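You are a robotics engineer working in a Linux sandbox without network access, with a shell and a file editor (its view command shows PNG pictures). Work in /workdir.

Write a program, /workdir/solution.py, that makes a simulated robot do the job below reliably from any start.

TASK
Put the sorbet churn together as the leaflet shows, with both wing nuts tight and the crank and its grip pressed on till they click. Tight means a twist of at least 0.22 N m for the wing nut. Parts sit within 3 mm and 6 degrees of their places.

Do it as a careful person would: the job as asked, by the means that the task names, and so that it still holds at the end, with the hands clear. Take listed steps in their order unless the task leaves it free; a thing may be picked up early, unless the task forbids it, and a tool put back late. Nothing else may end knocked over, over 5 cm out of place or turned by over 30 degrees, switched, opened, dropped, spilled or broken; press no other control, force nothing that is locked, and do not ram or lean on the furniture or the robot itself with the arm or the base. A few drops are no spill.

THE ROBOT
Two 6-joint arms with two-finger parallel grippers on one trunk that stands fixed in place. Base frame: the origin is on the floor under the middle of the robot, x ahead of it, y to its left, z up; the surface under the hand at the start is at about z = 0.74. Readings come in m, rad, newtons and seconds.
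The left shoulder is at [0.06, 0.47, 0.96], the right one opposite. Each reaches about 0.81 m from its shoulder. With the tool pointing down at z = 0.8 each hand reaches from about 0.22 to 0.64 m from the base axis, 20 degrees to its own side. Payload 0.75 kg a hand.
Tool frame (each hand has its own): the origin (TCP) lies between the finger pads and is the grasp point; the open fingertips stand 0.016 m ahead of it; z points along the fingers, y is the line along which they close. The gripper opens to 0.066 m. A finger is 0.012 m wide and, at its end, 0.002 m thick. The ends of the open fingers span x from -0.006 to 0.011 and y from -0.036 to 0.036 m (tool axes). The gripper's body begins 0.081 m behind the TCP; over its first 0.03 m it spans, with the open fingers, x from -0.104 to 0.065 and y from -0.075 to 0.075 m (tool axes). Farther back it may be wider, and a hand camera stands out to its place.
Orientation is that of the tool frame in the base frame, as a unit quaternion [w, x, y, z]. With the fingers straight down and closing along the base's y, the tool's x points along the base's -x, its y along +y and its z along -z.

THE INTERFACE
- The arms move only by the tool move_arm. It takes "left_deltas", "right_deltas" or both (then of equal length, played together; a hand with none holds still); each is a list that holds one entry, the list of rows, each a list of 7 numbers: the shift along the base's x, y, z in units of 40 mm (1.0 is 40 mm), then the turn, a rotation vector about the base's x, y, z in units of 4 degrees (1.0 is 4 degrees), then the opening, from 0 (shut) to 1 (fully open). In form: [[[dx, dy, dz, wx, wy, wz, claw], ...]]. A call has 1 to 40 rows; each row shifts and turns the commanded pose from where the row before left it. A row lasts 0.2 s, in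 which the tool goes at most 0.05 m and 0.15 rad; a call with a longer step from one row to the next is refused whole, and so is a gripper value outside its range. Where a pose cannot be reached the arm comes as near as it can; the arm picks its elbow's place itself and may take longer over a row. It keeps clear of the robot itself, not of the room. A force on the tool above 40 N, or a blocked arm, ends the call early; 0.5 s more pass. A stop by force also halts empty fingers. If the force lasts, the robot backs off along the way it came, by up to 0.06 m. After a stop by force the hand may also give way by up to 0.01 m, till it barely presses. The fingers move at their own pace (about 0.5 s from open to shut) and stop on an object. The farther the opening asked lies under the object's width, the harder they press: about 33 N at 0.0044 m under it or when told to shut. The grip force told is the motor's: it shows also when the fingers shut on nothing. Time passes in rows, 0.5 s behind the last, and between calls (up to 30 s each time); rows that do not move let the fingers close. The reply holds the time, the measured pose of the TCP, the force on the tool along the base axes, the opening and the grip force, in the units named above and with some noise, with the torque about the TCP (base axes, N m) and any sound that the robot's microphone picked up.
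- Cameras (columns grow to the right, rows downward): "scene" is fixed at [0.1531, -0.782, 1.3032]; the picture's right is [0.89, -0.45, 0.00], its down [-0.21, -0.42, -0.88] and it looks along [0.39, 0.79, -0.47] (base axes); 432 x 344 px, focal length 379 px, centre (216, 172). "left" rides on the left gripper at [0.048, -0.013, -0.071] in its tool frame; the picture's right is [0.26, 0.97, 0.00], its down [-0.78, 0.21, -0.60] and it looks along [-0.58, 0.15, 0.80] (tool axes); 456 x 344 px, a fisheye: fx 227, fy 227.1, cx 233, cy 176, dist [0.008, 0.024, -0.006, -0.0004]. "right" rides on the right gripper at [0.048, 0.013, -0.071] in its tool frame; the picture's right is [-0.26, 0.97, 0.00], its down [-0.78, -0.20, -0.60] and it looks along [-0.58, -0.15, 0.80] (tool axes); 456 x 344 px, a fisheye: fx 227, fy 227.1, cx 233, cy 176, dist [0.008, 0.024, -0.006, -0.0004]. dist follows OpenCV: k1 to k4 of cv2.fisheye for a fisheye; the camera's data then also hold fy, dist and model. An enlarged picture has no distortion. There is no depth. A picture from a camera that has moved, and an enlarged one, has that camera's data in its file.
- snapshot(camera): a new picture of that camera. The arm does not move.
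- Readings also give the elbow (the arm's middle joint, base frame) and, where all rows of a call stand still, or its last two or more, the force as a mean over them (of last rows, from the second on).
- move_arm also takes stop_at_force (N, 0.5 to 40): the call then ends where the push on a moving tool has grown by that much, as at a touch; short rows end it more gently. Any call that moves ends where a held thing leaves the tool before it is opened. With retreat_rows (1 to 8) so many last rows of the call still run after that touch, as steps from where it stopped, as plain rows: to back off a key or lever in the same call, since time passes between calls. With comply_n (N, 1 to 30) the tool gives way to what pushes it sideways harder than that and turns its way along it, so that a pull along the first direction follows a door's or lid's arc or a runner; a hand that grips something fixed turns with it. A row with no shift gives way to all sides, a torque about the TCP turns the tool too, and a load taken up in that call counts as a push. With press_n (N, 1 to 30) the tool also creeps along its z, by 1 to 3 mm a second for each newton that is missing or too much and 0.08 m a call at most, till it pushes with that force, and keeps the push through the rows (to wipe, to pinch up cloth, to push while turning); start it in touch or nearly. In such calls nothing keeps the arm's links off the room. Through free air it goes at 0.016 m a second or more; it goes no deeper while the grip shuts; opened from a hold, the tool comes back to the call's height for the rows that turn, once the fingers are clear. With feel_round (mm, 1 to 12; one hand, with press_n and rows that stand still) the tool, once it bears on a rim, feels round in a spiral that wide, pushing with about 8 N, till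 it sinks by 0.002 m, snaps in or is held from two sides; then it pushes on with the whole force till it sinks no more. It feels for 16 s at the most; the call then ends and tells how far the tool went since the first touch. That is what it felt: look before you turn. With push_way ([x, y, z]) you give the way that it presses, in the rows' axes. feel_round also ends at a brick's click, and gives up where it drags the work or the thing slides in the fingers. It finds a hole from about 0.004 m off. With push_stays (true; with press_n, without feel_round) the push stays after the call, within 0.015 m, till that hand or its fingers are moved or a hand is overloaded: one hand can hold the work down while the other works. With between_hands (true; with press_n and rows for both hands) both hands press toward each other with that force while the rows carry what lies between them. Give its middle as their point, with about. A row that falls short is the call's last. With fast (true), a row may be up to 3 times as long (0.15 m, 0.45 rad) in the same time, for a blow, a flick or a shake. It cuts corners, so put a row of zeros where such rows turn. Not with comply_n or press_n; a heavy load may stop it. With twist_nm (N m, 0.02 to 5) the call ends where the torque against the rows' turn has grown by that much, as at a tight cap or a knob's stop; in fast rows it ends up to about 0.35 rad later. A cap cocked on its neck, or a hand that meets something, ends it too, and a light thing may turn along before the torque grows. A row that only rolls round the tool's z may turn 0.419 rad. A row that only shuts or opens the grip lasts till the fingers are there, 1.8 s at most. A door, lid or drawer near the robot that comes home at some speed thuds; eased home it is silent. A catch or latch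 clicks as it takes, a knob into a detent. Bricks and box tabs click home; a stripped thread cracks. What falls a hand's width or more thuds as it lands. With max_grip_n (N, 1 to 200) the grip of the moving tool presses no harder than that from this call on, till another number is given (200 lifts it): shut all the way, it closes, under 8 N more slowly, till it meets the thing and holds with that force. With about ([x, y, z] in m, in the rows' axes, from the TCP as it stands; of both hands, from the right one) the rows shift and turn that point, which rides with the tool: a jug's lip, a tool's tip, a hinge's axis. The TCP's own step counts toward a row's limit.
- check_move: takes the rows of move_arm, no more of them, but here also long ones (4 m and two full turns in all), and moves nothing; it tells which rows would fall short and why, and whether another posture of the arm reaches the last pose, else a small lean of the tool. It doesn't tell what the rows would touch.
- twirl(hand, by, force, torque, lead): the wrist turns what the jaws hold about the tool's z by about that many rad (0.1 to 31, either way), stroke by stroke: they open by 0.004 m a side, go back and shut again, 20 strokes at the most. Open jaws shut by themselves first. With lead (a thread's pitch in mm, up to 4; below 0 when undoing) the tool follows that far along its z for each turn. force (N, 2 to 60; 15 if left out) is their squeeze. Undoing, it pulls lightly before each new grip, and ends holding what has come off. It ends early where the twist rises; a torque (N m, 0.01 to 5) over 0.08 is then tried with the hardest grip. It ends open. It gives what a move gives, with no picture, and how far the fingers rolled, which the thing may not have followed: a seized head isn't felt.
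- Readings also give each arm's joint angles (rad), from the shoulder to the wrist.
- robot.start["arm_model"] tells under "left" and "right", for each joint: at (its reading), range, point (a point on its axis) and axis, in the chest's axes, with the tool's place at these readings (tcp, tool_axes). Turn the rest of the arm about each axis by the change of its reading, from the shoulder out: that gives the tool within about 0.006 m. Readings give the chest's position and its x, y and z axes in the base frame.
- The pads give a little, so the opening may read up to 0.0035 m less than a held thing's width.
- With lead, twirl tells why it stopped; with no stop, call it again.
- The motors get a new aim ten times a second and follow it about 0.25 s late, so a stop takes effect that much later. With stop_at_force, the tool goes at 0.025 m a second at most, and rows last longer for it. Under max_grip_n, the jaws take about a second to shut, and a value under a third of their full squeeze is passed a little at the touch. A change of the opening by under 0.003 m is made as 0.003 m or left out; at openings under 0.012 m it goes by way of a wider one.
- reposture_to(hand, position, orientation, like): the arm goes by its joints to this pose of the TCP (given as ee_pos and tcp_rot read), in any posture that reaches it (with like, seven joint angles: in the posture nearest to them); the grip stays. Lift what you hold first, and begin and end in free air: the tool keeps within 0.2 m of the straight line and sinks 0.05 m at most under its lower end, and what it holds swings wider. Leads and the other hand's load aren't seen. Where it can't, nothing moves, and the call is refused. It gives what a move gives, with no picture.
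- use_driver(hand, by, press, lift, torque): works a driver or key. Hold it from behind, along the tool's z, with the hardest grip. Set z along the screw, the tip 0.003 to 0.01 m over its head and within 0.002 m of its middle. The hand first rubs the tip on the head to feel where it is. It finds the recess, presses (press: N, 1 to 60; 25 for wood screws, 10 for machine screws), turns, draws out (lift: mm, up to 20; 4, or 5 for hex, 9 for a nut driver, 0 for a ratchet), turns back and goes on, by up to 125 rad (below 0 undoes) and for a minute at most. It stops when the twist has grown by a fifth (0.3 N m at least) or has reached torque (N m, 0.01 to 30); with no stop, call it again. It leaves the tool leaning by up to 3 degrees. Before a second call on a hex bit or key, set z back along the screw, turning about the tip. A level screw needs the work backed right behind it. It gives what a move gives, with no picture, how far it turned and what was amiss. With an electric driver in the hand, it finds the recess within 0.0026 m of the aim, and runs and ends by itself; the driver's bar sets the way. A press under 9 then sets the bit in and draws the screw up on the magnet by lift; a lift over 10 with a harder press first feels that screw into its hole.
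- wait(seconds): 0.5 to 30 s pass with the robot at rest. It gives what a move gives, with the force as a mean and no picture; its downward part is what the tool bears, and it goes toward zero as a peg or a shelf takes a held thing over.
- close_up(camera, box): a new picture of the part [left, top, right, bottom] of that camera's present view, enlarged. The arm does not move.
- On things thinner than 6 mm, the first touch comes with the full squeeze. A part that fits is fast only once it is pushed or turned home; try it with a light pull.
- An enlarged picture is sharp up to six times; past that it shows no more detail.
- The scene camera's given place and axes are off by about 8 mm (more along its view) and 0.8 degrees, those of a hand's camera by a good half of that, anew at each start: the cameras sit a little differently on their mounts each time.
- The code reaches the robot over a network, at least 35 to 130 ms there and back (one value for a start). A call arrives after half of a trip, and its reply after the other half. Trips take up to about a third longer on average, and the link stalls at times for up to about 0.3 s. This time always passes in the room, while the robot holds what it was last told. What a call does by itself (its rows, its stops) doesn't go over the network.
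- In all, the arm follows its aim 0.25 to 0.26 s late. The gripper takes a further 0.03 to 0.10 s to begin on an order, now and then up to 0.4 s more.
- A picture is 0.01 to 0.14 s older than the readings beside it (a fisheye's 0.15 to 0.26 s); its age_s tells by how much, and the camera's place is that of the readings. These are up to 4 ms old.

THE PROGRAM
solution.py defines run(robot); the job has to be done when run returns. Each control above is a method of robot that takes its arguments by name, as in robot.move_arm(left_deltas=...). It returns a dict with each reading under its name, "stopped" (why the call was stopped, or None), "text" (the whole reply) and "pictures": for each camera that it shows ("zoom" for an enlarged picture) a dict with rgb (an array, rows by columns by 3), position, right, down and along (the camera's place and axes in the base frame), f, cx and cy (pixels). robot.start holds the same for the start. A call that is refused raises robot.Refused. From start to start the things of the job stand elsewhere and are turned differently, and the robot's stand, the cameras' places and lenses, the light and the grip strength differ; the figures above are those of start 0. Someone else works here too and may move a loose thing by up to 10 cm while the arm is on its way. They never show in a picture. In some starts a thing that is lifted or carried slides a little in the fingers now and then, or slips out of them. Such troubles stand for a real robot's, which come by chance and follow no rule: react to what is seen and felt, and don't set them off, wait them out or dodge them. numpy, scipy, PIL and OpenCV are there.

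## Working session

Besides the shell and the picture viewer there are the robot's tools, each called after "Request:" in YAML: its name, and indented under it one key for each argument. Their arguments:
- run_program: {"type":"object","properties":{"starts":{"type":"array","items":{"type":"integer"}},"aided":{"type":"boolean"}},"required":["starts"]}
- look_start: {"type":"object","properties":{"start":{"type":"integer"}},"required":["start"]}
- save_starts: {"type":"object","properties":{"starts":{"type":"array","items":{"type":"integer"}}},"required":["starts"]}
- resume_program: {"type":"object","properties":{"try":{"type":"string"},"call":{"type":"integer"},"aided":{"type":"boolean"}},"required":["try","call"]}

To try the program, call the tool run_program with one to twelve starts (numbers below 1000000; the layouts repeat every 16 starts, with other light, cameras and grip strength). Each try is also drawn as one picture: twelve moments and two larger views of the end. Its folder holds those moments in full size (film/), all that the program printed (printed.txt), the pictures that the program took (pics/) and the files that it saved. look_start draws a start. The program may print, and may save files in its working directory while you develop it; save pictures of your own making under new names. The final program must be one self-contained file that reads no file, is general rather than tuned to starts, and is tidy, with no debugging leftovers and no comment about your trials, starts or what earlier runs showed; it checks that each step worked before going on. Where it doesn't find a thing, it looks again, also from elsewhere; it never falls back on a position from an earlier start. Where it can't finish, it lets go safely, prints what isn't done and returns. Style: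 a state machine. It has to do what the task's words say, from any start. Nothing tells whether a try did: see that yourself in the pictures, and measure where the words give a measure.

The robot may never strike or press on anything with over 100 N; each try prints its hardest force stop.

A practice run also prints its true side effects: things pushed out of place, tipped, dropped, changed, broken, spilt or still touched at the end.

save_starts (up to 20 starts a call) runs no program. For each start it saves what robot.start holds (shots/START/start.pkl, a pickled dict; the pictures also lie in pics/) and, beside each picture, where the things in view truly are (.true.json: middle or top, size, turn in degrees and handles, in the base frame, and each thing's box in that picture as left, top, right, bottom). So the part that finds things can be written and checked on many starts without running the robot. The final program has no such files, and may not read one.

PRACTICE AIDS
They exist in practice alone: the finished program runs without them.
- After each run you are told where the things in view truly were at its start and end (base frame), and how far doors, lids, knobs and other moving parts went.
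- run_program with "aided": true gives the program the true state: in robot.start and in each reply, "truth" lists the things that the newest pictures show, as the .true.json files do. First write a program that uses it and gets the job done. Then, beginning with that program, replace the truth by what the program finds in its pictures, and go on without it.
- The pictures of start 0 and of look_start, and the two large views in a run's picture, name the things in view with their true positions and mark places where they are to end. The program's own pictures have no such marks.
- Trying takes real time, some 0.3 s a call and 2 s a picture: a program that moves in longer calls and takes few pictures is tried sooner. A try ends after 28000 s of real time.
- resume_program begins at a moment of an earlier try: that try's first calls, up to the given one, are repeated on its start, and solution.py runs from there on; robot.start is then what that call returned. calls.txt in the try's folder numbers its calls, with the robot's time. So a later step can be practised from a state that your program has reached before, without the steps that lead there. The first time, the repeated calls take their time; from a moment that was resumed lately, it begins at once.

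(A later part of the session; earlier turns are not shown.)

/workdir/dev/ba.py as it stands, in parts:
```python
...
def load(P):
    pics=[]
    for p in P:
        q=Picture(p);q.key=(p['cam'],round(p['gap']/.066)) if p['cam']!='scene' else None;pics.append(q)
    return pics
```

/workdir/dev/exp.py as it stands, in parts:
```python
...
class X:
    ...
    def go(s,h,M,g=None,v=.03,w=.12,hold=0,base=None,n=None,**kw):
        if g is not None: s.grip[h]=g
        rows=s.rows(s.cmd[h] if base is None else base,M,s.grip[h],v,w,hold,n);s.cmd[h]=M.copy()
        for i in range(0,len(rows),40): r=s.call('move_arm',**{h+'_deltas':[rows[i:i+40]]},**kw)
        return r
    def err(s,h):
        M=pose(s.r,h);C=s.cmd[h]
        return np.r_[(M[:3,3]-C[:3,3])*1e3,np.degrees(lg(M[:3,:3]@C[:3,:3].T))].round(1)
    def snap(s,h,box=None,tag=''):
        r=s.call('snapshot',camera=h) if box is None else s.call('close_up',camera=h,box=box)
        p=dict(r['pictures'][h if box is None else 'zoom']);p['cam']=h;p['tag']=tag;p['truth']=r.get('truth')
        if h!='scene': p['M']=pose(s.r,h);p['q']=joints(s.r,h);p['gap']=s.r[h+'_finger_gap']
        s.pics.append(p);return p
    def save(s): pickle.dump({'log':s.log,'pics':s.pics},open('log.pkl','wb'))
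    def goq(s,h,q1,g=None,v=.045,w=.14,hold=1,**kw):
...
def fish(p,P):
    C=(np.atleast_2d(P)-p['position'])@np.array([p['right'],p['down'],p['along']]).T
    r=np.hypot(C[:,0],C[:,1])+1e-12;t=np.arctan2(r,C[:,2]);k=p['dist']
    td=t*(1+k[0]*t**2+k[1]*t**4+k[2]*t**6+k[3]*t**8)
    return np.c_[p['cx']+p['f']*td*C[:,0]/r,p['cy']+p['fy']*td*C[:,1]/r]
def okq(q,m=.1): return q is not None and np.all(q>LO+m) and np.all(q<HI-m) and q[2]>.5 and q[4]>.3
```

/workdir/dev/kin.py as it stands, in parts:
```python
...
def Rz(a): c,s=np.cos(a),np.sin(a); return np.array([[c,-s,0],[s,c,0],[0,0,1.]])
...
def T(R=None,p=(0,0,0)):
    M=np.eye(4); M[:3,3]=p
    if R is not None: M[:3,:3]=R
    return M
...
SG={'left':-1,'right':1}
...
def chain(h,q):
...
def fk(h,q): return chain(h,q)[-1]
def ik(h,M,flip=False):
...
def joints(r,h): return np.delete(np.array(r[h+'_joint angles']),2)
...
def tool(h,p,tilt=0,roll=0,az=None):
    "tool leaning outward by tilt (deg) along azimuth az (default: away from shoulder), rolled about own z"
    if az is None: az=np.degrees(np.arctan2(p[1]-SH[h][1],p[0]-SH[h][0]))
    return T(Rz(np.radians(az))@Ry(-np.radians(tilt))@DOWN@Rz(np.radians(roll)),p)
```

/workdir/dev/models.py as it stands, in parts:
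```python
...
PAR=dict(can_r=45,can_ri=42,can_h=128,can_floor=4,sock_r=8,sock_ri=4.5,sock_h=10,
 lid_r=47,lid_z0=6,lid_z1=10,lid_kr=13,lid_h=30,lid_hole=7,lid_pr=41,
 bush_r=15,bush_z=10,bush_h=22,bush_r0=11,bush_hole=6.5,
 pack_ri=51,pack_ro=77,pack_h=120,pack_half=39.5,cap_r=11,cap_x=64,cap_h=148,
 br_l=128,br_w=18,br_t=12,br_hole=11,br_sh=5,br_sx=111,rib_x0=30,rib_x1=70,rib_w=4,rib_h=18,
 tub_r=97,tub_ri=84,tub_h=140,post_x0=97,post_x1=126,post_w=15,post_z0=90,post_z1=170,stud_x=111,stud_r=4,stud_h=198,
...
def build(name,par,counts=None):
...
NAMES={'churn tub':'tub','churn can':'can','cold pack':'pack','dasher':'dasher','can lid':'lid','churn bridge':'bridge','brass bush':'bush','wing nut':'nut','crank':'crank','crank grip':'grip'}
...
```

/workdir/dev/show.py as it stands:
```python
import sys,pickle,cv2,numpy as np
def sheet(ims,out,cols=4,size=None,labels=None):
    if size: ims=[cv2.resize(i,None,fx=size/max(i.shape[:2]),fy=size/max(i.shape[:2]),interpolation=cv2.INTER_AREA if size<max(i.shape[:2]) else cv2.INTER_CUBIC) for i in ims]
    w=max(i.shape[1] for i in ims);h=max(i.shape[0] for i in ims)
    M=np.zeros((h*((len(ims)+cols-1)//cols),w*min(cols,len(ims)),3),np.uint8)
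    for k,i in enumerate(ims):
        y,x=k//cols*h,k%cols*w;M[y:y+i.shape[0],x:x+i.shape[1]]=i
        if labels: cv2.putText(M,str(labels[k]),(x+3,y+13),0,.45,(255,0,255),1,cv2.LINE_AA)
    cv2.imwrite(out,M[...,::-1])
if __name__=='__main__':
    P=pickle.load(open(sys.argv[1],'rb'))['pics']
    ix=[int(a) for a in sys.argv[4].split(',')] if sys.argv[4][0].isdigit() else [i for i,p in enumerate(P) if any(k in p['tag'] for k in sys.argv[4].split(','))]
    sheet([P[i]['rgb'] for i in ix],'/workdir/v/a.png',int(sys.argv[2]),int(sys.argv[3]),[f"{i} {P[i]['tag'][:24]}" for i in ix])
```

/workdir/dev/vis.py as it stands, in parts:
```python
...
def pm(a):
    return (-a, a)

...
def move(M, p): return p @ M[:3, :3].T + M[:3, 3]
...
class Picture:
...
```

View /workdir/v/a.png

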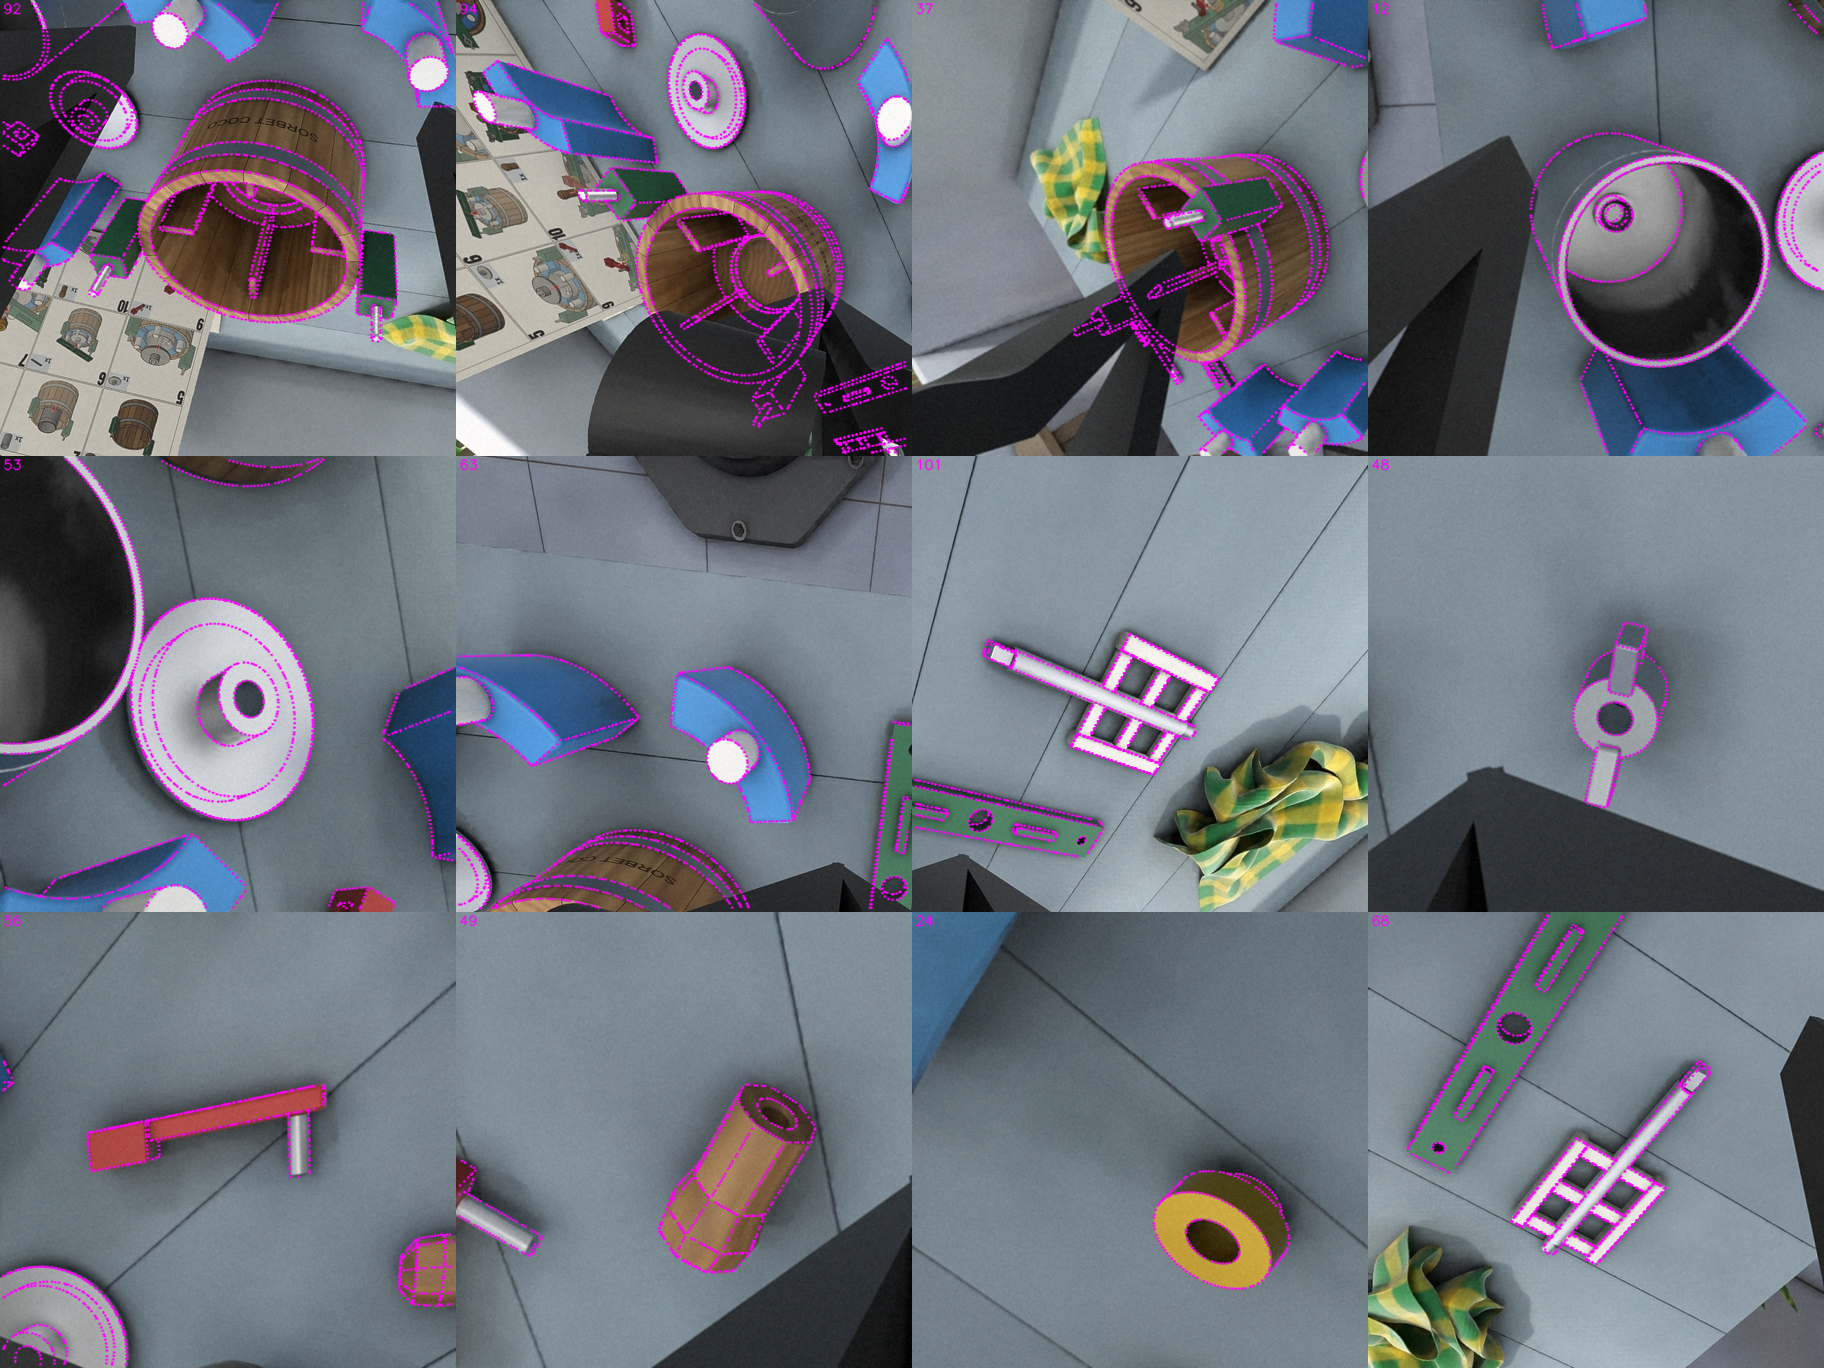

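```bash
cd /workdir/dev; cat > t3.py <<'E'
from ba import *
from scipy.optimize import least_squares
P=pickle.load(open('/workdir/runs/005_start0/log.pkl','rb'))['pics'][:-1]
cams,items,par=pickle.load(open('ba1.pkl','rb'))
np.set_printoptions(precision=2)
def grav(h,q):
    C=chain(h,q);m=[(1,(0,0,.2),.8),(2,(0,0,.1),.35),(3,(0,0,.05),.4),(4,(0,0,.05),.12),(5,(-.01,0,-.03),.75)]
    ax=[C[0][:3,2]*SG[h],C[1][:3,1],C[2][:3,1],C[3][:3,2]*SG[h],C[4][:3,1],C[5][:3,2]*SG[h]]
    return np.array([sum(ax[j]@np.cross(move(C[i],np.array(c))-C[j][:3,3],[0,0,-9.81*w]) for i,c,w in m if i>=j) for j in range(6)])
for h in SH:
    L=[p for p in P if 'dist' in p and p['cam']==h]
    mounts=np.array([np.r_[(inv(p['M'])@Picture(p).told)[:3,3]*1e3,np.degrees(lg((inv(p['M'])@Picture(p).told)[:3,:3]))] for p in L])
    print(h,mounts.mean(0),mounts.std(0))
    mount=T(rv(np.radians(mounts.mean(0)[3:])),mounts.mean(0)[:3]/1e3)
    print('fk vs read',np.std([(inv(fk(h,p['q']))@p['M'])[:3,3]*1e3 for p in L],0))
    for mode in range(4):
        def f(x,raw=False):
            o=[]
            for p in L:
                q=p['q'];g=grav(h,q)
                dq=np.radians(x[:6]*(mode>0)+(mode>1)*x[12:18]*g+(mode>2)*x[18:24]*np.tanh(g/.03))
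                C=fk(h,q+dq)@inv(fk(h,q))@Picture.told_(p)
                C=C@inv(mount)@T(rv(np.radians(x[9:12])),x[6:9]/1e3)@mount
                E=cams[p['tag']];Rr=Rz(q[0]*SG[h]).T
                o.append(np.r_[Rr@(E[:3,3]-C[:3,3])*1e3,Rr@np.degrees(lg(E[:3,:3]@C[:3,:3].T))])
            if raw: return np.array(o)
            return np.r_[(np.array(o)*[1,1,1,4,4,4]).ravel(),x*.03]
        Picture.told_=staticmethod(lambda p:T(Ro.from_matrix(np.array([p['right'],p['down'],p['along']]).T).as_matrix(),p['position']))
        r=least_squares(f,np.zeros(24));print(mode,'rms',np.sqrt((f(r.x,1)**2).mean(0)),'\n   ',r.x[:6],r.x[6:12],r.x[12:18],r.x[18:])
        if mode==2: print(np.c_[f(r.x,1),[np.degrees(p['q']) for p in L]].round(1))
E
python3 t3.py
```

```text
left [ 48.45 -12.6  -71.45 -31.17 -23.95  72.43] [0.45 0.57 0.2  0.05 0.07 0.06]
fk vs read [0.27 0.2  0.24]
0 rms [1.85 3.76 2.41 2.87 1.12 0.78] 
    [0. 0. 0. 0. 0. 0.] [-2.41  0.49 -4.1   1.06  0.39  0.76] [0. 0. 0. 0. 0. 0.] [0. 0. 0. 0. 0. 0.]
1 rms [0.79 0.58 0.35 0.06 0.06 0.05] 
    [ -1.33  -0.56   0.93   3.64  -0.74 -21.97] [ -2.14   2.45  -4.06  -0.16  -0.2  -19.59] [0. 0. 0. 0. 0. 0.] [0. 0. 0. 0. 0. 0.]
2 rms [0.75 0.58 0.38 0.06 0.06 0.05] 
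    [ -1.33  -0.47   1.05   3.63  -0.72 -20.58] [ -2.41   2.44  -4.2   -0.16  -0.28 -18.2 ] [ 0.   -0.01 -0.03  1.25 -0.14 -2.81] [0. 0. 0. 0. 0. 0.]
[[   0.2    0.2    0.    -0.    -0.    -0.1   34.1   13.1   70.8    0.6   96.3   26.1]
 [   0.2    0.9    0.7   -0.    -0.     0.    36.3    6.6   75.8    0.2   97.    56.2]
 [   0.4    0.6    0.7    0.     0.    -0.1   36.3   -0.5   99.4    0.5   82.4    1.5]
 [  -1.2    0.5   -0.3   -0.     0.    -0.    35.    31.8   43.6    0.8  108.4  -72.1]
 [   1.2   -0.     0.     0.     0.     0.1   41.1   21.9   60.6   -1.3   84.2  121. ]
 [   0.1    0.6   -0.3   -0.1   -0.    -0.    27.2    4.1   94.     0.9   76.9  -11.5]
 [  -0.1    0.    -0.4    0.    -0.     0.1   40.8   34.7   36.6   -0.8  109.1  103.8]
 [  -0.6   -0.3   -0.1    0.     0.    -0.1   50.6   15.6   70.9    0.1   85.3   38.9]
 [  -0.5   -0.2   -0.2   -0.    -0.1    0.    45.    29.2   53.6   -0.5   80.7   89.3]
 [  -1.5   -0.1   -0.3   -0.1   -0.1   -0.    37.9   38.8   35.     0.5   75.4 -100.9]
 [   0.6   -1.    -0.6    0.1   -0.2   -0.    12.4  -11.   112.     1.1   62.3  -73.7]
 [  -0.6   -0.9   -0.2   -0.    -0.     0.1   54.9   36.    51.2   -1.2   63.5  108.9]]
3 rms [0.67 0.56 0.39 0.06 0.08 0.05] 
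    [ -1.33  -0.23   0.46   3.64  -0.74 -21.65] [ -2.01   2.46  -4.28  -0.17  -0.18 -19.26] [ 0.   -0.01  0.01 -0.24  0.68 -8.33] [-0.   -0.23  0.46  0.01 -0.17  0.28]
right [ 48.11  12.72 -71.   -25.68 -33.35 100.78] [0.23 0.28 0.16 0.07 0.08 0.05]
fk vs read [0.3  0.29 0.31]
0 rms [1.32 0.92 1.22 0.32 0.21 0.15] 
    [0. 0. 0. 0. 0. 0.] [ 0.25 -1.18 -3.59 -0.33  0.23  4.03] [0. 0. 0. 0. 0. 0.] [0. 0. 0. 0. 0. 0.]
1 rms [0.97 0.72 1.12 0.21 0.19 0.1 ] 
    [ 0.04 -0.09 -0.56 -0.29  0.73 10.21] [-0.36 -1.03 -0.35 -0.32  0.26 -6.03] [0. 0. 0. 0. 0. 0.] [0. 0. 0. 0. 0. 0.]
2 rms [1.02 0.75 1.09 0.19 0.15 0.11] 
    [ 0.04 -0.19 -1.96 -0.29  0.85  8.28] [-0.71 -0.94  0.41 -0.34  0.16 -4.09] [ 0.    0.    0.33  2.26 -0.02 -1.03] [0. 0. 0. 0. 0. 0.]
[[   0.6    0.3    0.6   -0.2    0.1    0.    16.2   -6.   101.9    0.2   68.5 -122.9]
 [  -0.7    1.4    0.5   -0.    -0.     0.2   39.    22.8   70.6   -1.8   43.9  121.4]
 [   0.1    0.2    2.3    0.1   -0.1   -0.2   59.2   34.8   40.5   -0.7   76.6   88. ]
 [  -0.9   -0.5    1.     0.1   -0.2    0.1   53.1   11.7   79.9   -1.3   57.2  121.7]
 [   0.2   -0.7    0.3   -0.     0.    -0.1   45.6    0.3   82.     0.5   87.8   23.1]
 [   0.2   -0.8    1.    -0.     0.1    0.    39.8  -33.7  117.1   -1.4   62.3  101.7]
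 [   0.2    0.8   -2.    -0.3   -0.    -0.    23.1  -22.2  120.6    1.3   74.1  -48.7]
 [   0.    -0.8    0.5    0.    -0.     0.1   47.8    6.7   89.9    0.7   90.7    1. ]
 [  -0.    -1.1   -2.1    0.4    0.1    0.    29.9   35.8   49.9    0.7   61.2  -98.3]
 [  -0.6   -0.1   -0.5    0.2   -0.1    0.1   32.    18.1   83.3    0.    42.5 -125.6]
 [   1.7   -0.4   -0.5    0.2    0.3    0.1   22.2   17.1   78.2    0.1   57.5 -123.6]
 [   1.1   -0.8    0.4    0.     0.1   -0.1   38.5   20.3   58.5   -0.7   80.3   94.2]
 [  -1.     1.4   -0.3   -0.4   -0.    -0.     8.5  -23.5  123.7    0.9   66.1  -93.7]
 [  -1.4   -0.1   -0.2    0.1   -0.     0.2   41.8  -20.4  122.8   -2.1   36.1  120. ]
 [   2.6    0.5    0.8   -0.1    0.4    0.1   20.6    7.2   82.3    0.    51.2 -124.2]
 [  -0.9    0.    -0.7   -0.1   -0.1   -0.1   37.2   -1.3   92.7    1.    74.6  -20.5]]
3 rms [1.02 0.75 1.08 0.18 0.15 0.1 ] 
    [ 0.04 -0.1  -0.95 -0.28  0.87  8.09] [-0.73 -0.95  0.48 -0.34  0.16 -3.89] [ -0.     0.01   0.32   2.5   -0.03 -21.64] [-0.   -0.1  -0.95 -0.01 -0.01  0.9 ]
```

```bash
cd /workdir
cat >> dev/exp.py <<'E'
DQ={'left':np.radians([-1.33,-.56,.93,3.64,-.74,-2.4]),'right':np.radians([.04,-.09,-.56,-.29,.73,4.2])}
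def C(h,M): return fk(h,ik(h,M)-DQ[h])
def tru(x,h): return fk(h,joints(x.r,h)+DQ[h])
def st(x,h,tag=''):
    r=x.r;print(tag,r['clock'],r['stopped'],'p',tru(x,h)[:3,3].round(4),'e',x.err(h),'F',r[h+'_wrist_force'],'T',r[h+'_wrist_torque'],'gap',r[h+'_finger_gap'],r[h+'_gripper_force'],[l for l in r['text'].split('\n') if not l.startswith(('left_','right_','chest','clock','left joints','right joints'))])
def th(r,name): return [(t['centre'],t['yaw'],t['tilt']) for t in r['truth'] if t['name']==name]
E
cat > solution.py <<'E'
import sys,os,json
sys.path.insert(0,'/workdir/dev')
from exp import *
np.set_printoptions(precision=4,suppress=True,linewidth=200)
def run(robot):
    x=X(robot);h='left'
    x.goq('right',ik('right',tool('right',(.3,-.3,1.1))))
    a=np.radians(143);p=np.array([.607+.0915*np.cos(a),.059+.0915*np.sin(a),.872])
    G=lambda d:C(h,tool(h,p+d,10,90,az=-37))
    x.goq(h,ik(h,G((0,0,.08))),g=.6);st(x,h)
    x.snap(h,tag='pre')
    x.go(h,G((0,0,0)),v=.01,hold=2);st(x,h)
    x.snap(h,tag='at')
    x.go(h,G((0,0,0)),g=0);st(x,h,'shut')
    for i in range(1,8):
        r=x.go(h,G((-.004*i,.008*i,0)),v=.003);st(x,h);print(th(r,'churn tub'))
    x.snap('scene')
    for i in range(1,5):
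        r=x.go(h,G((-.028,.056,.005*i)),v=.003);st(x,h,'up');print(th(r,'churn tub'))
    r=x.go(h,G((-.028,.056,0)),v=.003);st(x,h)
    for i in range(1,5):
        M=tool(h,p+(-.028,.056,0),10,90,az=-37);c=np.array([.607-.028,.059+.056,0])
        r=x.go(h,C(h,T(Rz(.15*i),c)@T(None,-c)@M),v=.004,w=.04);st(x,h,'turn');print(th(r,'churn tub'))
    x.go(h,x.cmd[h],g=.6)
    x.go(h,T(None,(-.03,.03,.09))@x.cmd[h]);st(x,h)
    x.snap('scene')
    x.save()
E
```

```text
(no output)
```

Request:
run_program:
  starts: [0]
  aided: true

```text
start 0: the program ran to its end; ended at 32 s after 26 calls; force stops 0; side effects: none; picture: runs/006_start0/film.png
truly, at the start (base frame, m): churn tub middle [0.607, 0.059, 0.839], turned -90.0 degrees; churn can middle [0.417, -0.118, 0.804], turned -3.0 degrees; cold pack middle [0.686, -0.181, 0.814], turned 107.0 degrees; cold pack middle [0.411, 0.018, 0.814], turned -108.0 degrees; cold pack middle [0.439, -0.211, 0.814], turned 5.0 degrees; cold pack middle [0.42, 0.164, 0.814], turned -138.0 degrees; dasher middle [0.588, 0.401, 0.747], turned -90.0 degrees; can lid middle [0.563, -0.135, 0.755], turned -84.0 degrees; churn bridge middle [0.532, 0.281, 0.749], turned -178.0 degrees; brass bush middle [0.583, -0.392, 0.751], turned -132.0 degrees; wing nut middle [0.672, -0.357, 0.751], turned -75.0 degrees; wing nut middle [0.379, -0.322, 0.751], turned 75.0 degrees; crank middle [0.584, -0.261, 0.751], turned -126.0 degrees; crank grip middle [0.472, -0.304, 0.754], turned -129.0 degrees
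truly, at the end (base frame, m): churn tub middle [0.574, 0.11, 0.839], turned -69.0 degrees; churn can middle [0.417, -0.118, 0.804], turned -3.0 degrees; cold pack middle [0.686, -0.181, 0.814], turned 107.0 degrees; cold pack middle [0.411, 0.018, 0.814], turned -108.0 degrees; cold pack middle [0.439, -0.211, 0.814], turned 5.0 degrees; cold pack middle [0.42, 0.164, 0.814], turned -138.0 degrees; dasher middle [0.588, 0.401, 0.747], turned -90.0 degrees; can lid middle [0.563, -0.135, 0.755], turned -84.0 degrees; churn bridge middle [0.532, 0.281, 0.749], turned -178.0 degrees; brass bush middle [0.583, -0.392, 0.751], turned -132.0 degrees; wing nut middle [0.672, -0.357, 0.751], turned -75.0 degrees; wing nut middle [0.379, -0.322, 0.751], turned 75.0 degrees; crank middle [0.584, -0.261, 0.751], turned -126.0 degrees; crank grip middle [0.472, -0.304, 0.754], turned -129.0 degrees
-5.2 -12.6  -3.3   0.3   1.   -1.9] F [23.4, -21.6, 1.1] T [0.07, 0.02, -0.12] gap 0.0099 33.1 []
[([0.592, 0.068, 0.85], -92.0, 9)]
 14.4 None p [0.512  0.1313 0.8687] e [ -6.5 -15.2  -3.4   0.3   1.   -2.2] F [22.1, -21.3, 0.9] T [0.05, 0.02, -0.23] gap 0.0099 32.6 []
[([0.586, 0.073, 0.851], -92.0, 10)]
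 15.6 None p [0.507  0.1367 0.8686] e [ -7.2 -16.9  -3.3   0.2   1.   -2.4] F [21.5, -21.5, 0.0] T [-0.04, 0.01, -0.22] gap 0.0099 32.3 []
[([0.582, 0.078, 0.851], -92.0, 10)]
 16.8 None p [0.5024 0.1438 0.8685] e [ -7.8 -18.3  -3.4  -0.    0.9  -2.6] F [19.8, -19.2, -0.8] T [-0.2, -0.13, -0.26] gap 0.0099 33.0 []
[([0.577, 0.085, 0.851], -92.0, 10)]
 17.9 None p [0.4981 0.1523 0.8699] e [ -8.1 -17.3  -3.    0.1   1.5  -2.1] F [20.3, -19.0, -0.2] T [0.11, 0.27, -0.18] gap 0.0099 33.1 []
[([0.572, 0.094, 0.85], -92.0, 9)]
up 18.9 None p [0.4973 0.1528 0.8692] e [ -8.4 -16.9  -8.    0.2   1.6  -2.3] F [15.8, -15.3, -5.7] T [-0.4, -0.28, -0.18] gap 0.0099 32.5 []
[([0.572, 0.094, 0.85], -92.0, 9)]
up 19.9 None p [0.4965 0.158  0.8692] e [ -9.5 -12.3 -12.3   0.8   2.4  -2. ] F [11.1, -11.6, -3.7] T [-0.06, 0.01, -0.12] gap 0.0099 33.0 []
[([0.571, 0.1, 0.848], -92.0, 7)]
up 20.9 None p [0.4962 0.1614 0.8716] e [-10.   -8.6 -16.    1.2   2.9  -1.6] F [6.0, -6.8, -7.8] T [-0.02, 0.15, -0.07] gap 0.0105 33.2 []
[([0.57, 0.104, 0.844], -91.0, 3)]
up 21.8 None p [0.4949 0.1636 0.8713] e [-11.3  -6.7 -20.4   1.6   3.4  -2. ] F [4.3, -5.9, -12.1] T [-0.1, 0.04, -0.19] gap 0.0111 33.1 []
[([0.567, 0.106, 0.839], -92.0, 0)]
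 23.8 None p [0.4948 0.1639 0.8716] e [-11.   -6.1  -0.6   1.3   2.7  -1.9] F [4.7, -6.1, 11.5] T [0.51, 0.72, -0.12] gap 0.0111 33.4 []
turn 25.1 None p [0.4949 0.1633 0.8708] e [-4.   4.7 -0.5  1.8  2.2 -4.6] F [-3.9, 4.4, 4.1] T [0.69, 0.88, -0.65] gap 0.0126 32.9 []
[([0.567, 0.107, 0.839], -92.0, 0)]
turn 26.5 None p [0.4921 0.1582 0.8707] e [-0.7 12.  -0.8  2.   2.3 -3.8] F [-13.9, 14.5, 2.9] T [0.44, 0.46, -0.62] gap 0.0132 32.7 []
[([0.57, 0.111, 0.839], -85.0, 0)]
turn 27.9 None p [0.4892 0.1473 0.871 ] e [-0.1 14.9 -1.1  1.8  2.5 -3.3] F [-16.7, 18.4, 4.7] T [0.17, 0.61, -0.64] gap 0.0138 33.1 []
[([0.572, 0.112, 0.839], -78.0, 0)]
turn 29.3 None p [0.4867 0.1324 0.8708] e [-1.2 13.7 -1.3  1.6  2.6 -2.9] F [-19.1, 21.0, 5.4] T [-0.03, 0.93, -0.6] gap 0.0138 33.0 []
[([0.574, 0.11, 0.839], -69.0, 0)]
 31.6 None p [0.4568 0.1478 0.9518] e [ -0.3  -0.4 -10.4   0.9   2.1  -0.3] F [13.8, -13.4, -0.5] T [-0.14, -0.24, -0.05] gap 0.0399 0.0 []
```

```bash
cd /workdir; cat runs/006*/printed.txt
```

```text
 5.8 None p [0.5321 0.1143 0.9489] e [-2.1 -0.  -3.1  1.   2.1 -0.1] F [-20.7, 16.3, -6.0] T [-0.13, -0.27, 0.03] gap 0.0399 0.1 []
 8.6 None p [0.5325 0.1141 0.8733] e [-1.7  0.1  1.4  0.5  1.7  0.1] F [4.5, -3.2, 4.3] T [0.28, 0.21, 0.01] gap 0.0399 0.1 []
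shut 9.6 None p [0.5331 0.1142 0.8719] e [-1.  -0.4  0.5  0.4  1.3 -0.2] F [10.2, -6.9, 5.3] T [0.24, 0.79, 0.0] gap 0.0114 32.9 []
 10.8 None p [0.5282 0.1159 0.8714] e [-1.1 -5.7  0.1  0.2  1.  -0.6] F [5.9, -5.6, 0.0] T [-0.04, -0.11, -0.06] gap 0.0111 32.9 []
[([0.603, 0.061, 0.842], -90.0, 2)]
 12.1 None p [0.5223 0.1201 0.8705] e [-3.6 -9.4 -1.6  0.5  1.3 -1. ] F [20.9, -18.8, 4.2] T [0.33, 0.34, -0.06] gap 0.0105 32.5 []
[([0.597, 0.064, 0.847], -91.0, 6)]
 13.3 None p [0.5167 0.1254 0.8692] e [ -5.2 -12.6  -3.3   0.3   1.   -1.9] F [23.4, -21.6, 1.1] T [0.07, 0.02, -0.12] gap 0.0099 33.1 []
[([0.592, 0.068, 0.85], -92.0, 9)]
 14.4 None p [0.512  0.1313 0.8687] e [ -6.5 -15.2  -3.4   0.3   1.   -2.2] F [22.1, -21.3, 0.9] T [0.05, 0.02, -0.23] gap 0.0099 32.6 []
[([0.586, 0.073, 0.851], -92.0, 10)]
 15.6 None p [0.507  0.1367 0.8686] e [ -7.2 -16.9  -3.3   0.2   1.   -2.4] F [21.5, -21.5, 0.0] T [-0.04, 0.01, -0.22] gap 0.0099 32.3 []
[([0.582, 0.078, 0.851], -92.0, 10)]
 16.8 None p [0.5024 0.1438 0.8685] e [ -7.8 -18.3  -3.4  -0.    0.9  -2.6] F [19.8, -19.2, -0.8] T [-0.2, -0.13, -0.26] gap 0.0099 33.0 []
[([0.577, 0.085, 0.851], -92.0, 10)]
 17.9 None p [0.4981 0.1523 0.8699] e [ -8.1 -17.3  -3.    0.1   1.5  -2.1] F [20.3, -19.0, -0.2] T [0.11, 0.27, -0.18] gap 0.0099 33.1 []
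[([0.572, 0.094, 0.85], -92.0, 9)]
up 18.9 None p [0.4973 0.1528 0.8692] e [ -8.4 -16.9  -8.    0.2   1.6  -2.3] F [15.8, -15.3, -5.7] T [-0.4, -0.28, -0.18] gap 0.0099 32.5 []
[([0.572, 0.094, 0.85], -92.0, 9)]
up 19.9 None p [0.4965 0.158  0.8692] e [ -9.5 -12.3 -12.3   0.8   2.4  -2. ] F [11.1, -11.6, -3.7] T [-0.06, 0.01, -0.12] gap 0.0099 33.0 []
[([0.571, 0.1, 0.848], -92.0, 7)]
up 20.9 None p [0.4962 0.1614 0.8716] e [-10.   -8.6 -16.    1.2   2.9  -1.6] F [6.0, -6.8, -7.8] T [-0.02, 0.15, -0.07] gap 0.0105 33.2 []
[([0.57, 0.104, 0.844], -91.0, 3)]
up 21.8 None p [0.4949 0.1636 0.8713] e [-11.3  -6.7 -20.4   1.6   3.4  -2. ] F [4.3, -5.9, -12.1] T [-0.1, 0.04, -0.19] gap 0.0111 33.1 []
[([0.567, 0.106, 0.839], -92.0, 0)]
 23.8 None p [0.4948 0.1639 0.8716] e [-11.   -6.1  -0.6   1.3   2.7  -1.9] F [4.7, -6.1, 11.5] T [0.51, 0.72, -0.12] gap 0.0111 33.4 []
turn 25.1 None p [0.4949 0.1633 0.8708] e [-4.   4.7 -0.5  1.8  2.2 -4.6] F [-3.9, 4.4, 4.1] T [0.69, 0.88, -0.65] gap 0.0126 32.9 []
[([0.567, 0.107, 0.839], -92.0, 0)]
turn 26.5 None p [0.4921 0.1582 0.8707] e [-0.7 12.  -0.8  2.   2.3 -3.8] F [-13.9, 14.5, 2.9] T [0.44, 0.46, -0.62] gap 0.0132 32.7 []
[([0.57, 0.111, 0.839], -85.0, 0)]
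turn 27.9 None p [0.4892 0.1473 0.871 ] e [-0.1 14.9 -1.1  1.8  2.5 -3.3] F [-16.7, 18.4, 4.7] T [0.17, 0.61, -0.64] gap 0.0138 33.1 []
[([0.572, 0.112, 0.839], -78.0, 0)]
turn 29.3 None p [0.4867 0.1324 0.8708] e [-1.2 13.7 -1.3  1.6  2.6 -2.9] F [-19.1, 21.0, 5.4] T [-0.03, 0.93, -0.6] gap 0.0138 33.0 []
[([0.574, 0.11, 0.839], -69.0, 0)]
 31.6 None p [0.4568 0.1478 0.9518] e [ -0.3  -0.4 -10.4   0.9   2.1  -0.3] F [13.8, -13.4, -0.5] T [-0.14, -0.24, -0.05] gap 0.0399 0.0 []
```

View /workdir/runs/006_start0/film.png

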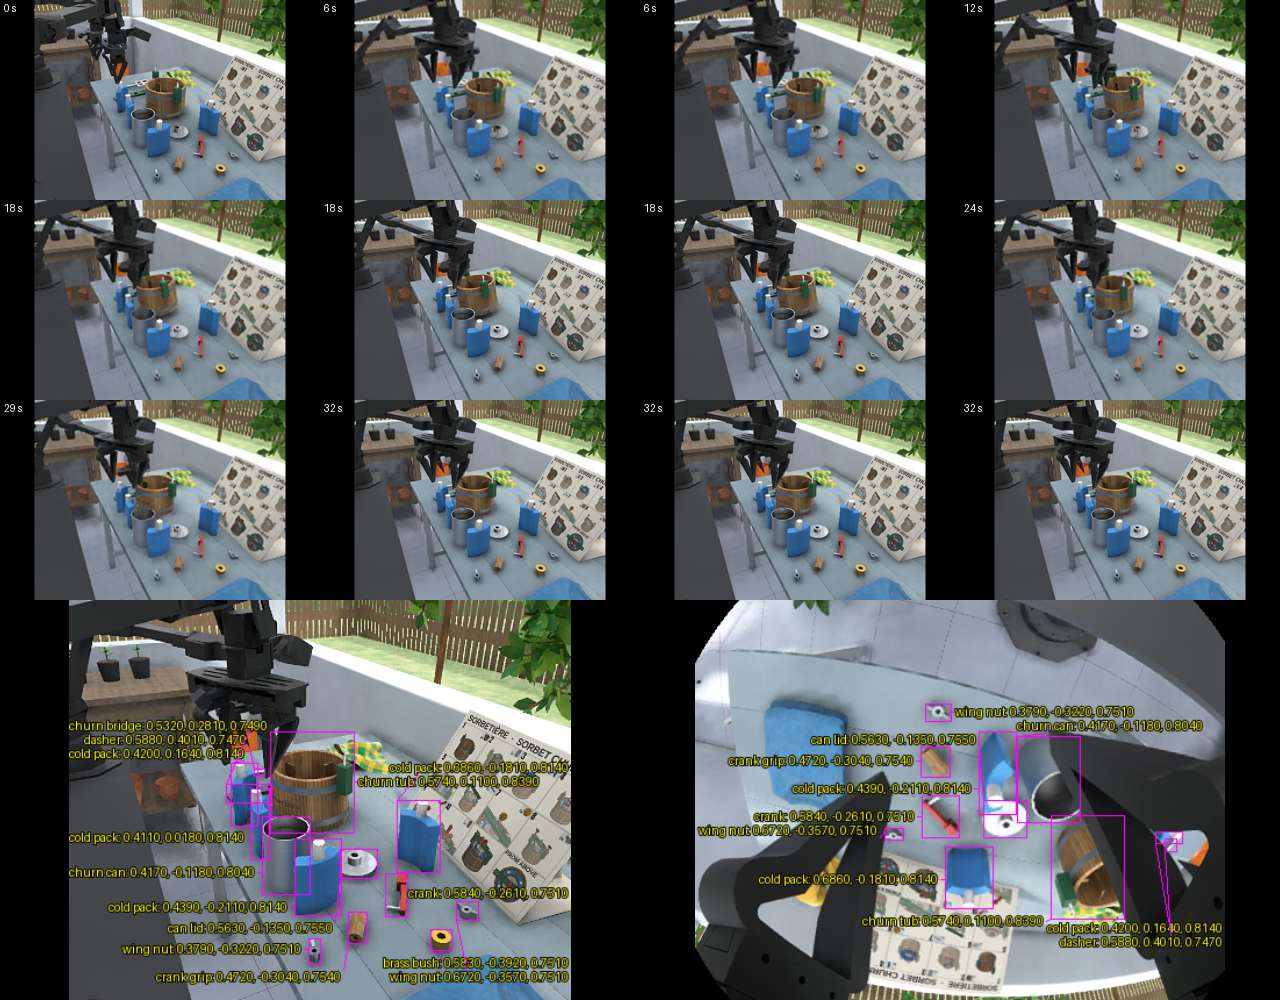

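```bash
cd /workdir/dev
cat > lay.py <<'E'
from ba import *
cams,items,par=pickle.load(open('ba1.pkl','rb'))
S={n:build(n,par) for n in NAMES.values()}
def things(s):
    D={}
    for c in('scene','left','right'):
        for t in json.load(open(f'/workdir/shots/{s}/pics/000_{c}.true.json'))['things']: D[t['name']+str(t['centre'])]=t
    return list(D.values())
if __name__=='__main__':
  ims=[]
  for s in range(16):
    im=np.full((280,480,3),255,np.uint8);px=lambda p:(np.c_[(.55-np.atleast_2d(p)[:,1])*400,(.85-np.atleast_2d(p)[:,0])*400]).astype(np.int32)
    for t in things(s):
        n=NAMES.get(t['name']);y=np.radians(t['yaw']);c=np.array(t['centre']);sz=np.array(t['size'])
        if n in('tub','can','lid','bush','nut','bridge','pack'):
            R=Rz(y-(n=='pack')*np.pi/2);W=move(T(R,c-R@S[n].middle),S[n].P)
        else:
            R=Rz(y)@(Rx(np.pi/2) if n=='dasher' else np.eye(3))
            if n in('grip','crank'): sz=np.full(3,sz.max()*.6)
            W=move(T(R,c),np.array([(i,j,k) for i in pm(.5) for j in pm(.5) for k in pm(.5)])*sz)
        col={'tub':(160,110,60),'pack':(40,110,220),'bridge':(30,140,60),'crank':(220,30,30),'bush':(220,190,0),'grip':(200,140,80),None:(220,220,240)}.get(n,(120,120,120))
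        cv2.fillConvexPoly(im,cv2.convexHull(px(W)),col)
    for h,r in(('right',.52),('left',.68),('left',.52),('right',.72)): cv2.circle(im,tuple(px(SH[h])[0].tolist()),int(r*400),(255,0,0) if h=='right' else (0,160,0),1)
    ims.append(im)
    print(s,[(t['name'][:12],t['centre'][:2],t['yaw']) for t in things(s) if t['name'] not in NAMES])
  sheet(ims,'/workdir/v/a.png',4,labels=range(16))
E
python3 lay.py
```

```text
0 []
1 []
2 []
3 []
4 [('sorbet churn', [0.739, -0.174], -88.0)]
5 []
6 []
7 [('folded blue ', [0.431, -0.705], -89.0), ('folded blue ', [0.43, -0.713], -91.0)]
8 []
9 []
10 []
11 []
12 [('sorbet churn', [0.726, -0.245], -77.0), ('folded blue ', [0.381, -0.605], -89.0)]
13 []
14 []
15 []
```

View /workdir/v/a.png

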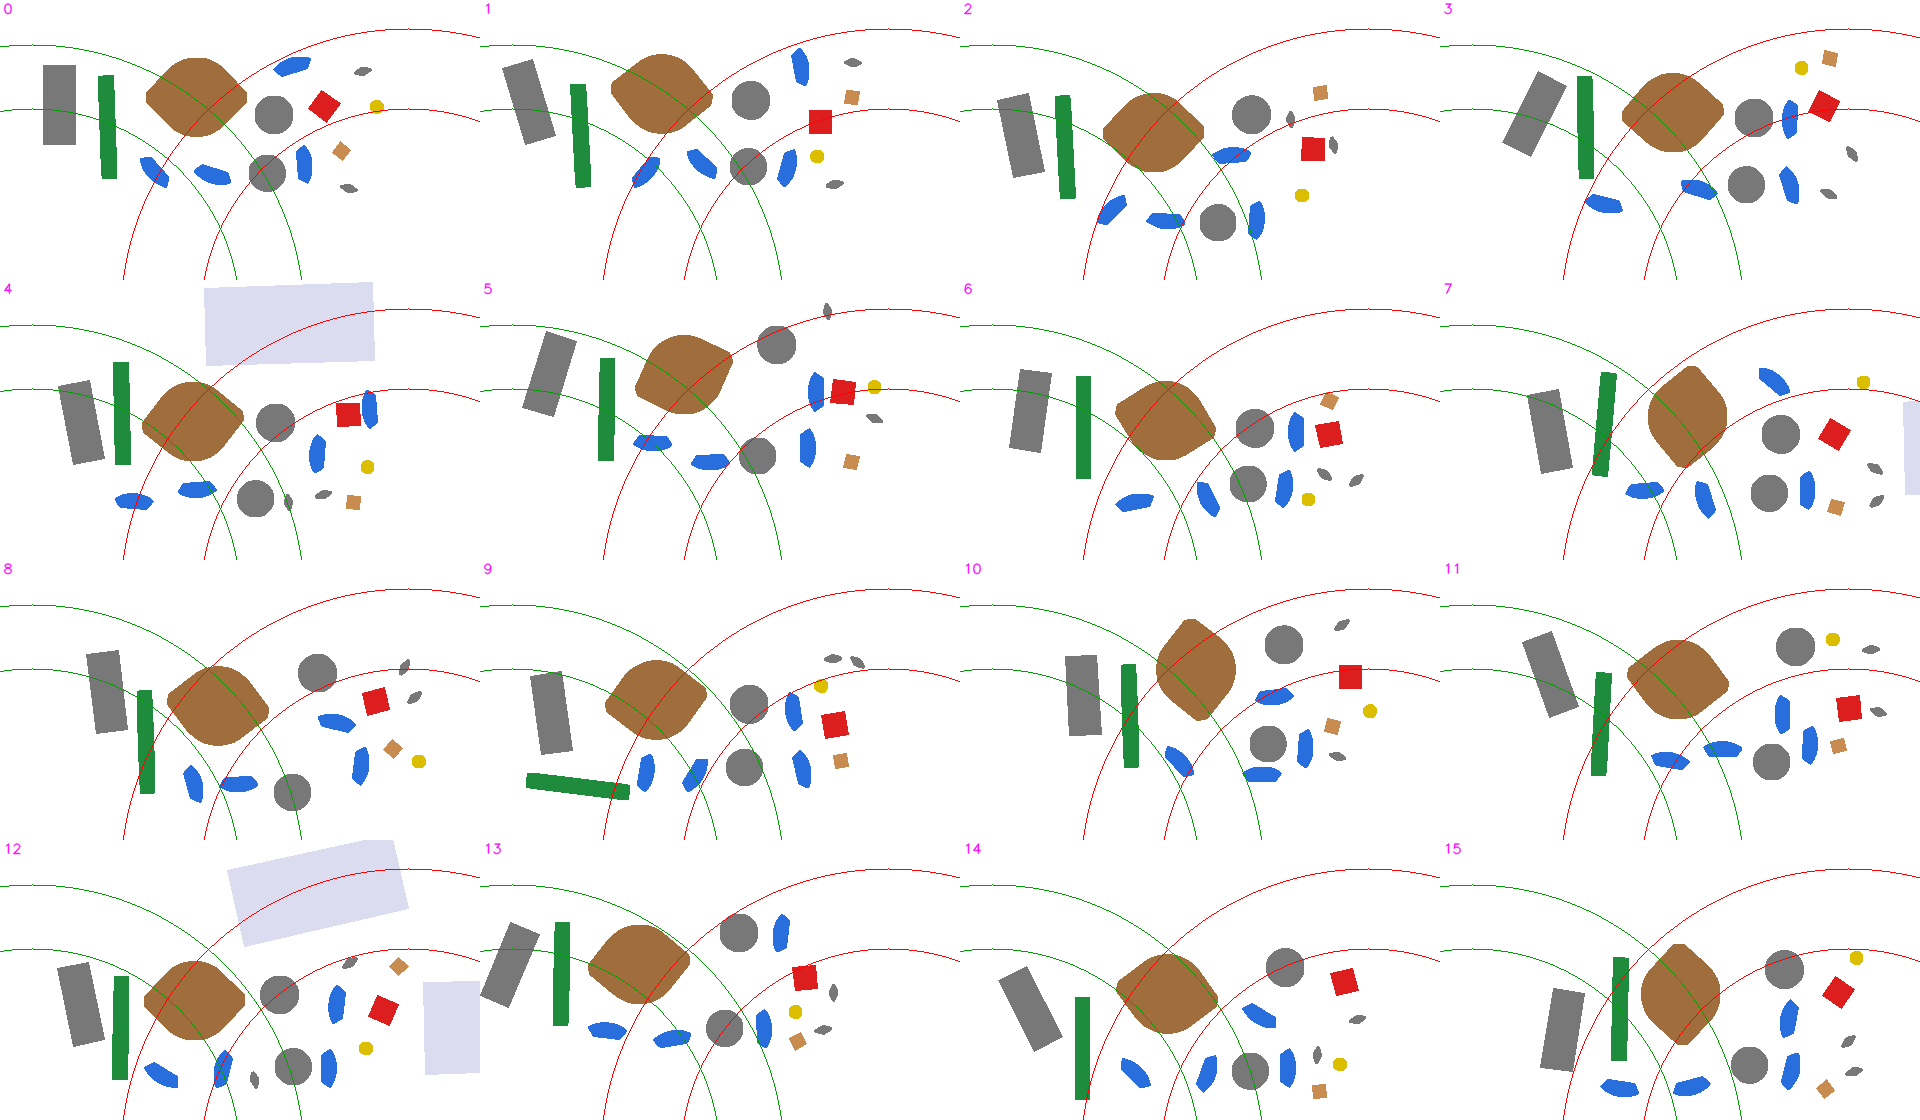

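```bash
cd /workdir; cat > solution.py <<'E'
import sys,os,json
sys.path.insert(0,'/workdir/dev')
from exp import *
np.set_printoptions(precision=4,suppress=True,linewidth=200)
def run(robot):
    print(time.time())
    x=X(robot);rng=np.random.default_rng(1)
    tub=np.array(th(robot.start,'churn tub')[0][0])+(0,0,.02)
    x.goq('left',ik('left',tool('left',(.25,.5,1.15))))
    for h in ('right','left'):
        s=SG[h];Q=[]
        while len(Q)<300:
            M=tool(h,(rng.uniform(.2,.62),-s*rng.uniform(-.08,.4),rng.uniform(1.03,1.2)),rng.uniform(-10,65),rng.uniform(-150,150),az=s*rng.uniform(-10,100))
            c=move(M,np.array([.048,.013*s,-.071]));d=tub-c
            if (M[:3,:3].T@d/np.linalg.norm(d))@np.array([-.3,-.08*s,.95])<.985 or np.linalg.norm(d)>.48: continue
            q=ik(h,M)
            if okq(q) and abs(q[3])<1.2: Q.append(q)
        Q=np.array(Q);pick=[np.argmin(abs(Q[:,3:]).sum(1))]
        for i in range(7): pick.append(np.argmax(np.min(np.linalg.norm((Q[:,None]-Q[pick])*[1,1,1,1,1,.6],axis=2),axis=1)))
        for i,q in enumerate(sorted(Q[pick],key=lambda q:q[5])):
            x.goq(h,q,hold=2)
            pic=x.snap(h,tag=f'{h}{i}')
            uv=fish(pic,tub)[0];rad=227*.14/np.linalg.norm(tub-pic['position'])+10
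            x.snap(h,[int(max(0,uv[0]-rad)),int(max(0,uv[1]-rad)),int(min(456,uv[0]+rad)),int(min(344,uv[1]+rad))],tag=f'{h}{i} tub')
        for i,y in enumerate((.1,.3,.45)):
            x.goq(h,ik(h,tool(h,(.4,-s*y,1.15),-15,0,az=s*10)),hold=2);x.snap(h,tag=f'{h}s{i}')
        for g in(1,.5,.2):
            x.go(h,x.cmd[h],g=g);x.snap(h,tag=f'{h}f{g}');x.snap(h,[130,70,336,276],tag=f'{h}f{g} fingers')
        x.goq(h,ik(h,tool(h,(.25,-s*.5,1.15))),g=1)
    x.save();print(time.time())
def move(M, p): return p @ M[:3, :3].T + M[:3, 3]
E
```

```text
(no output)
```

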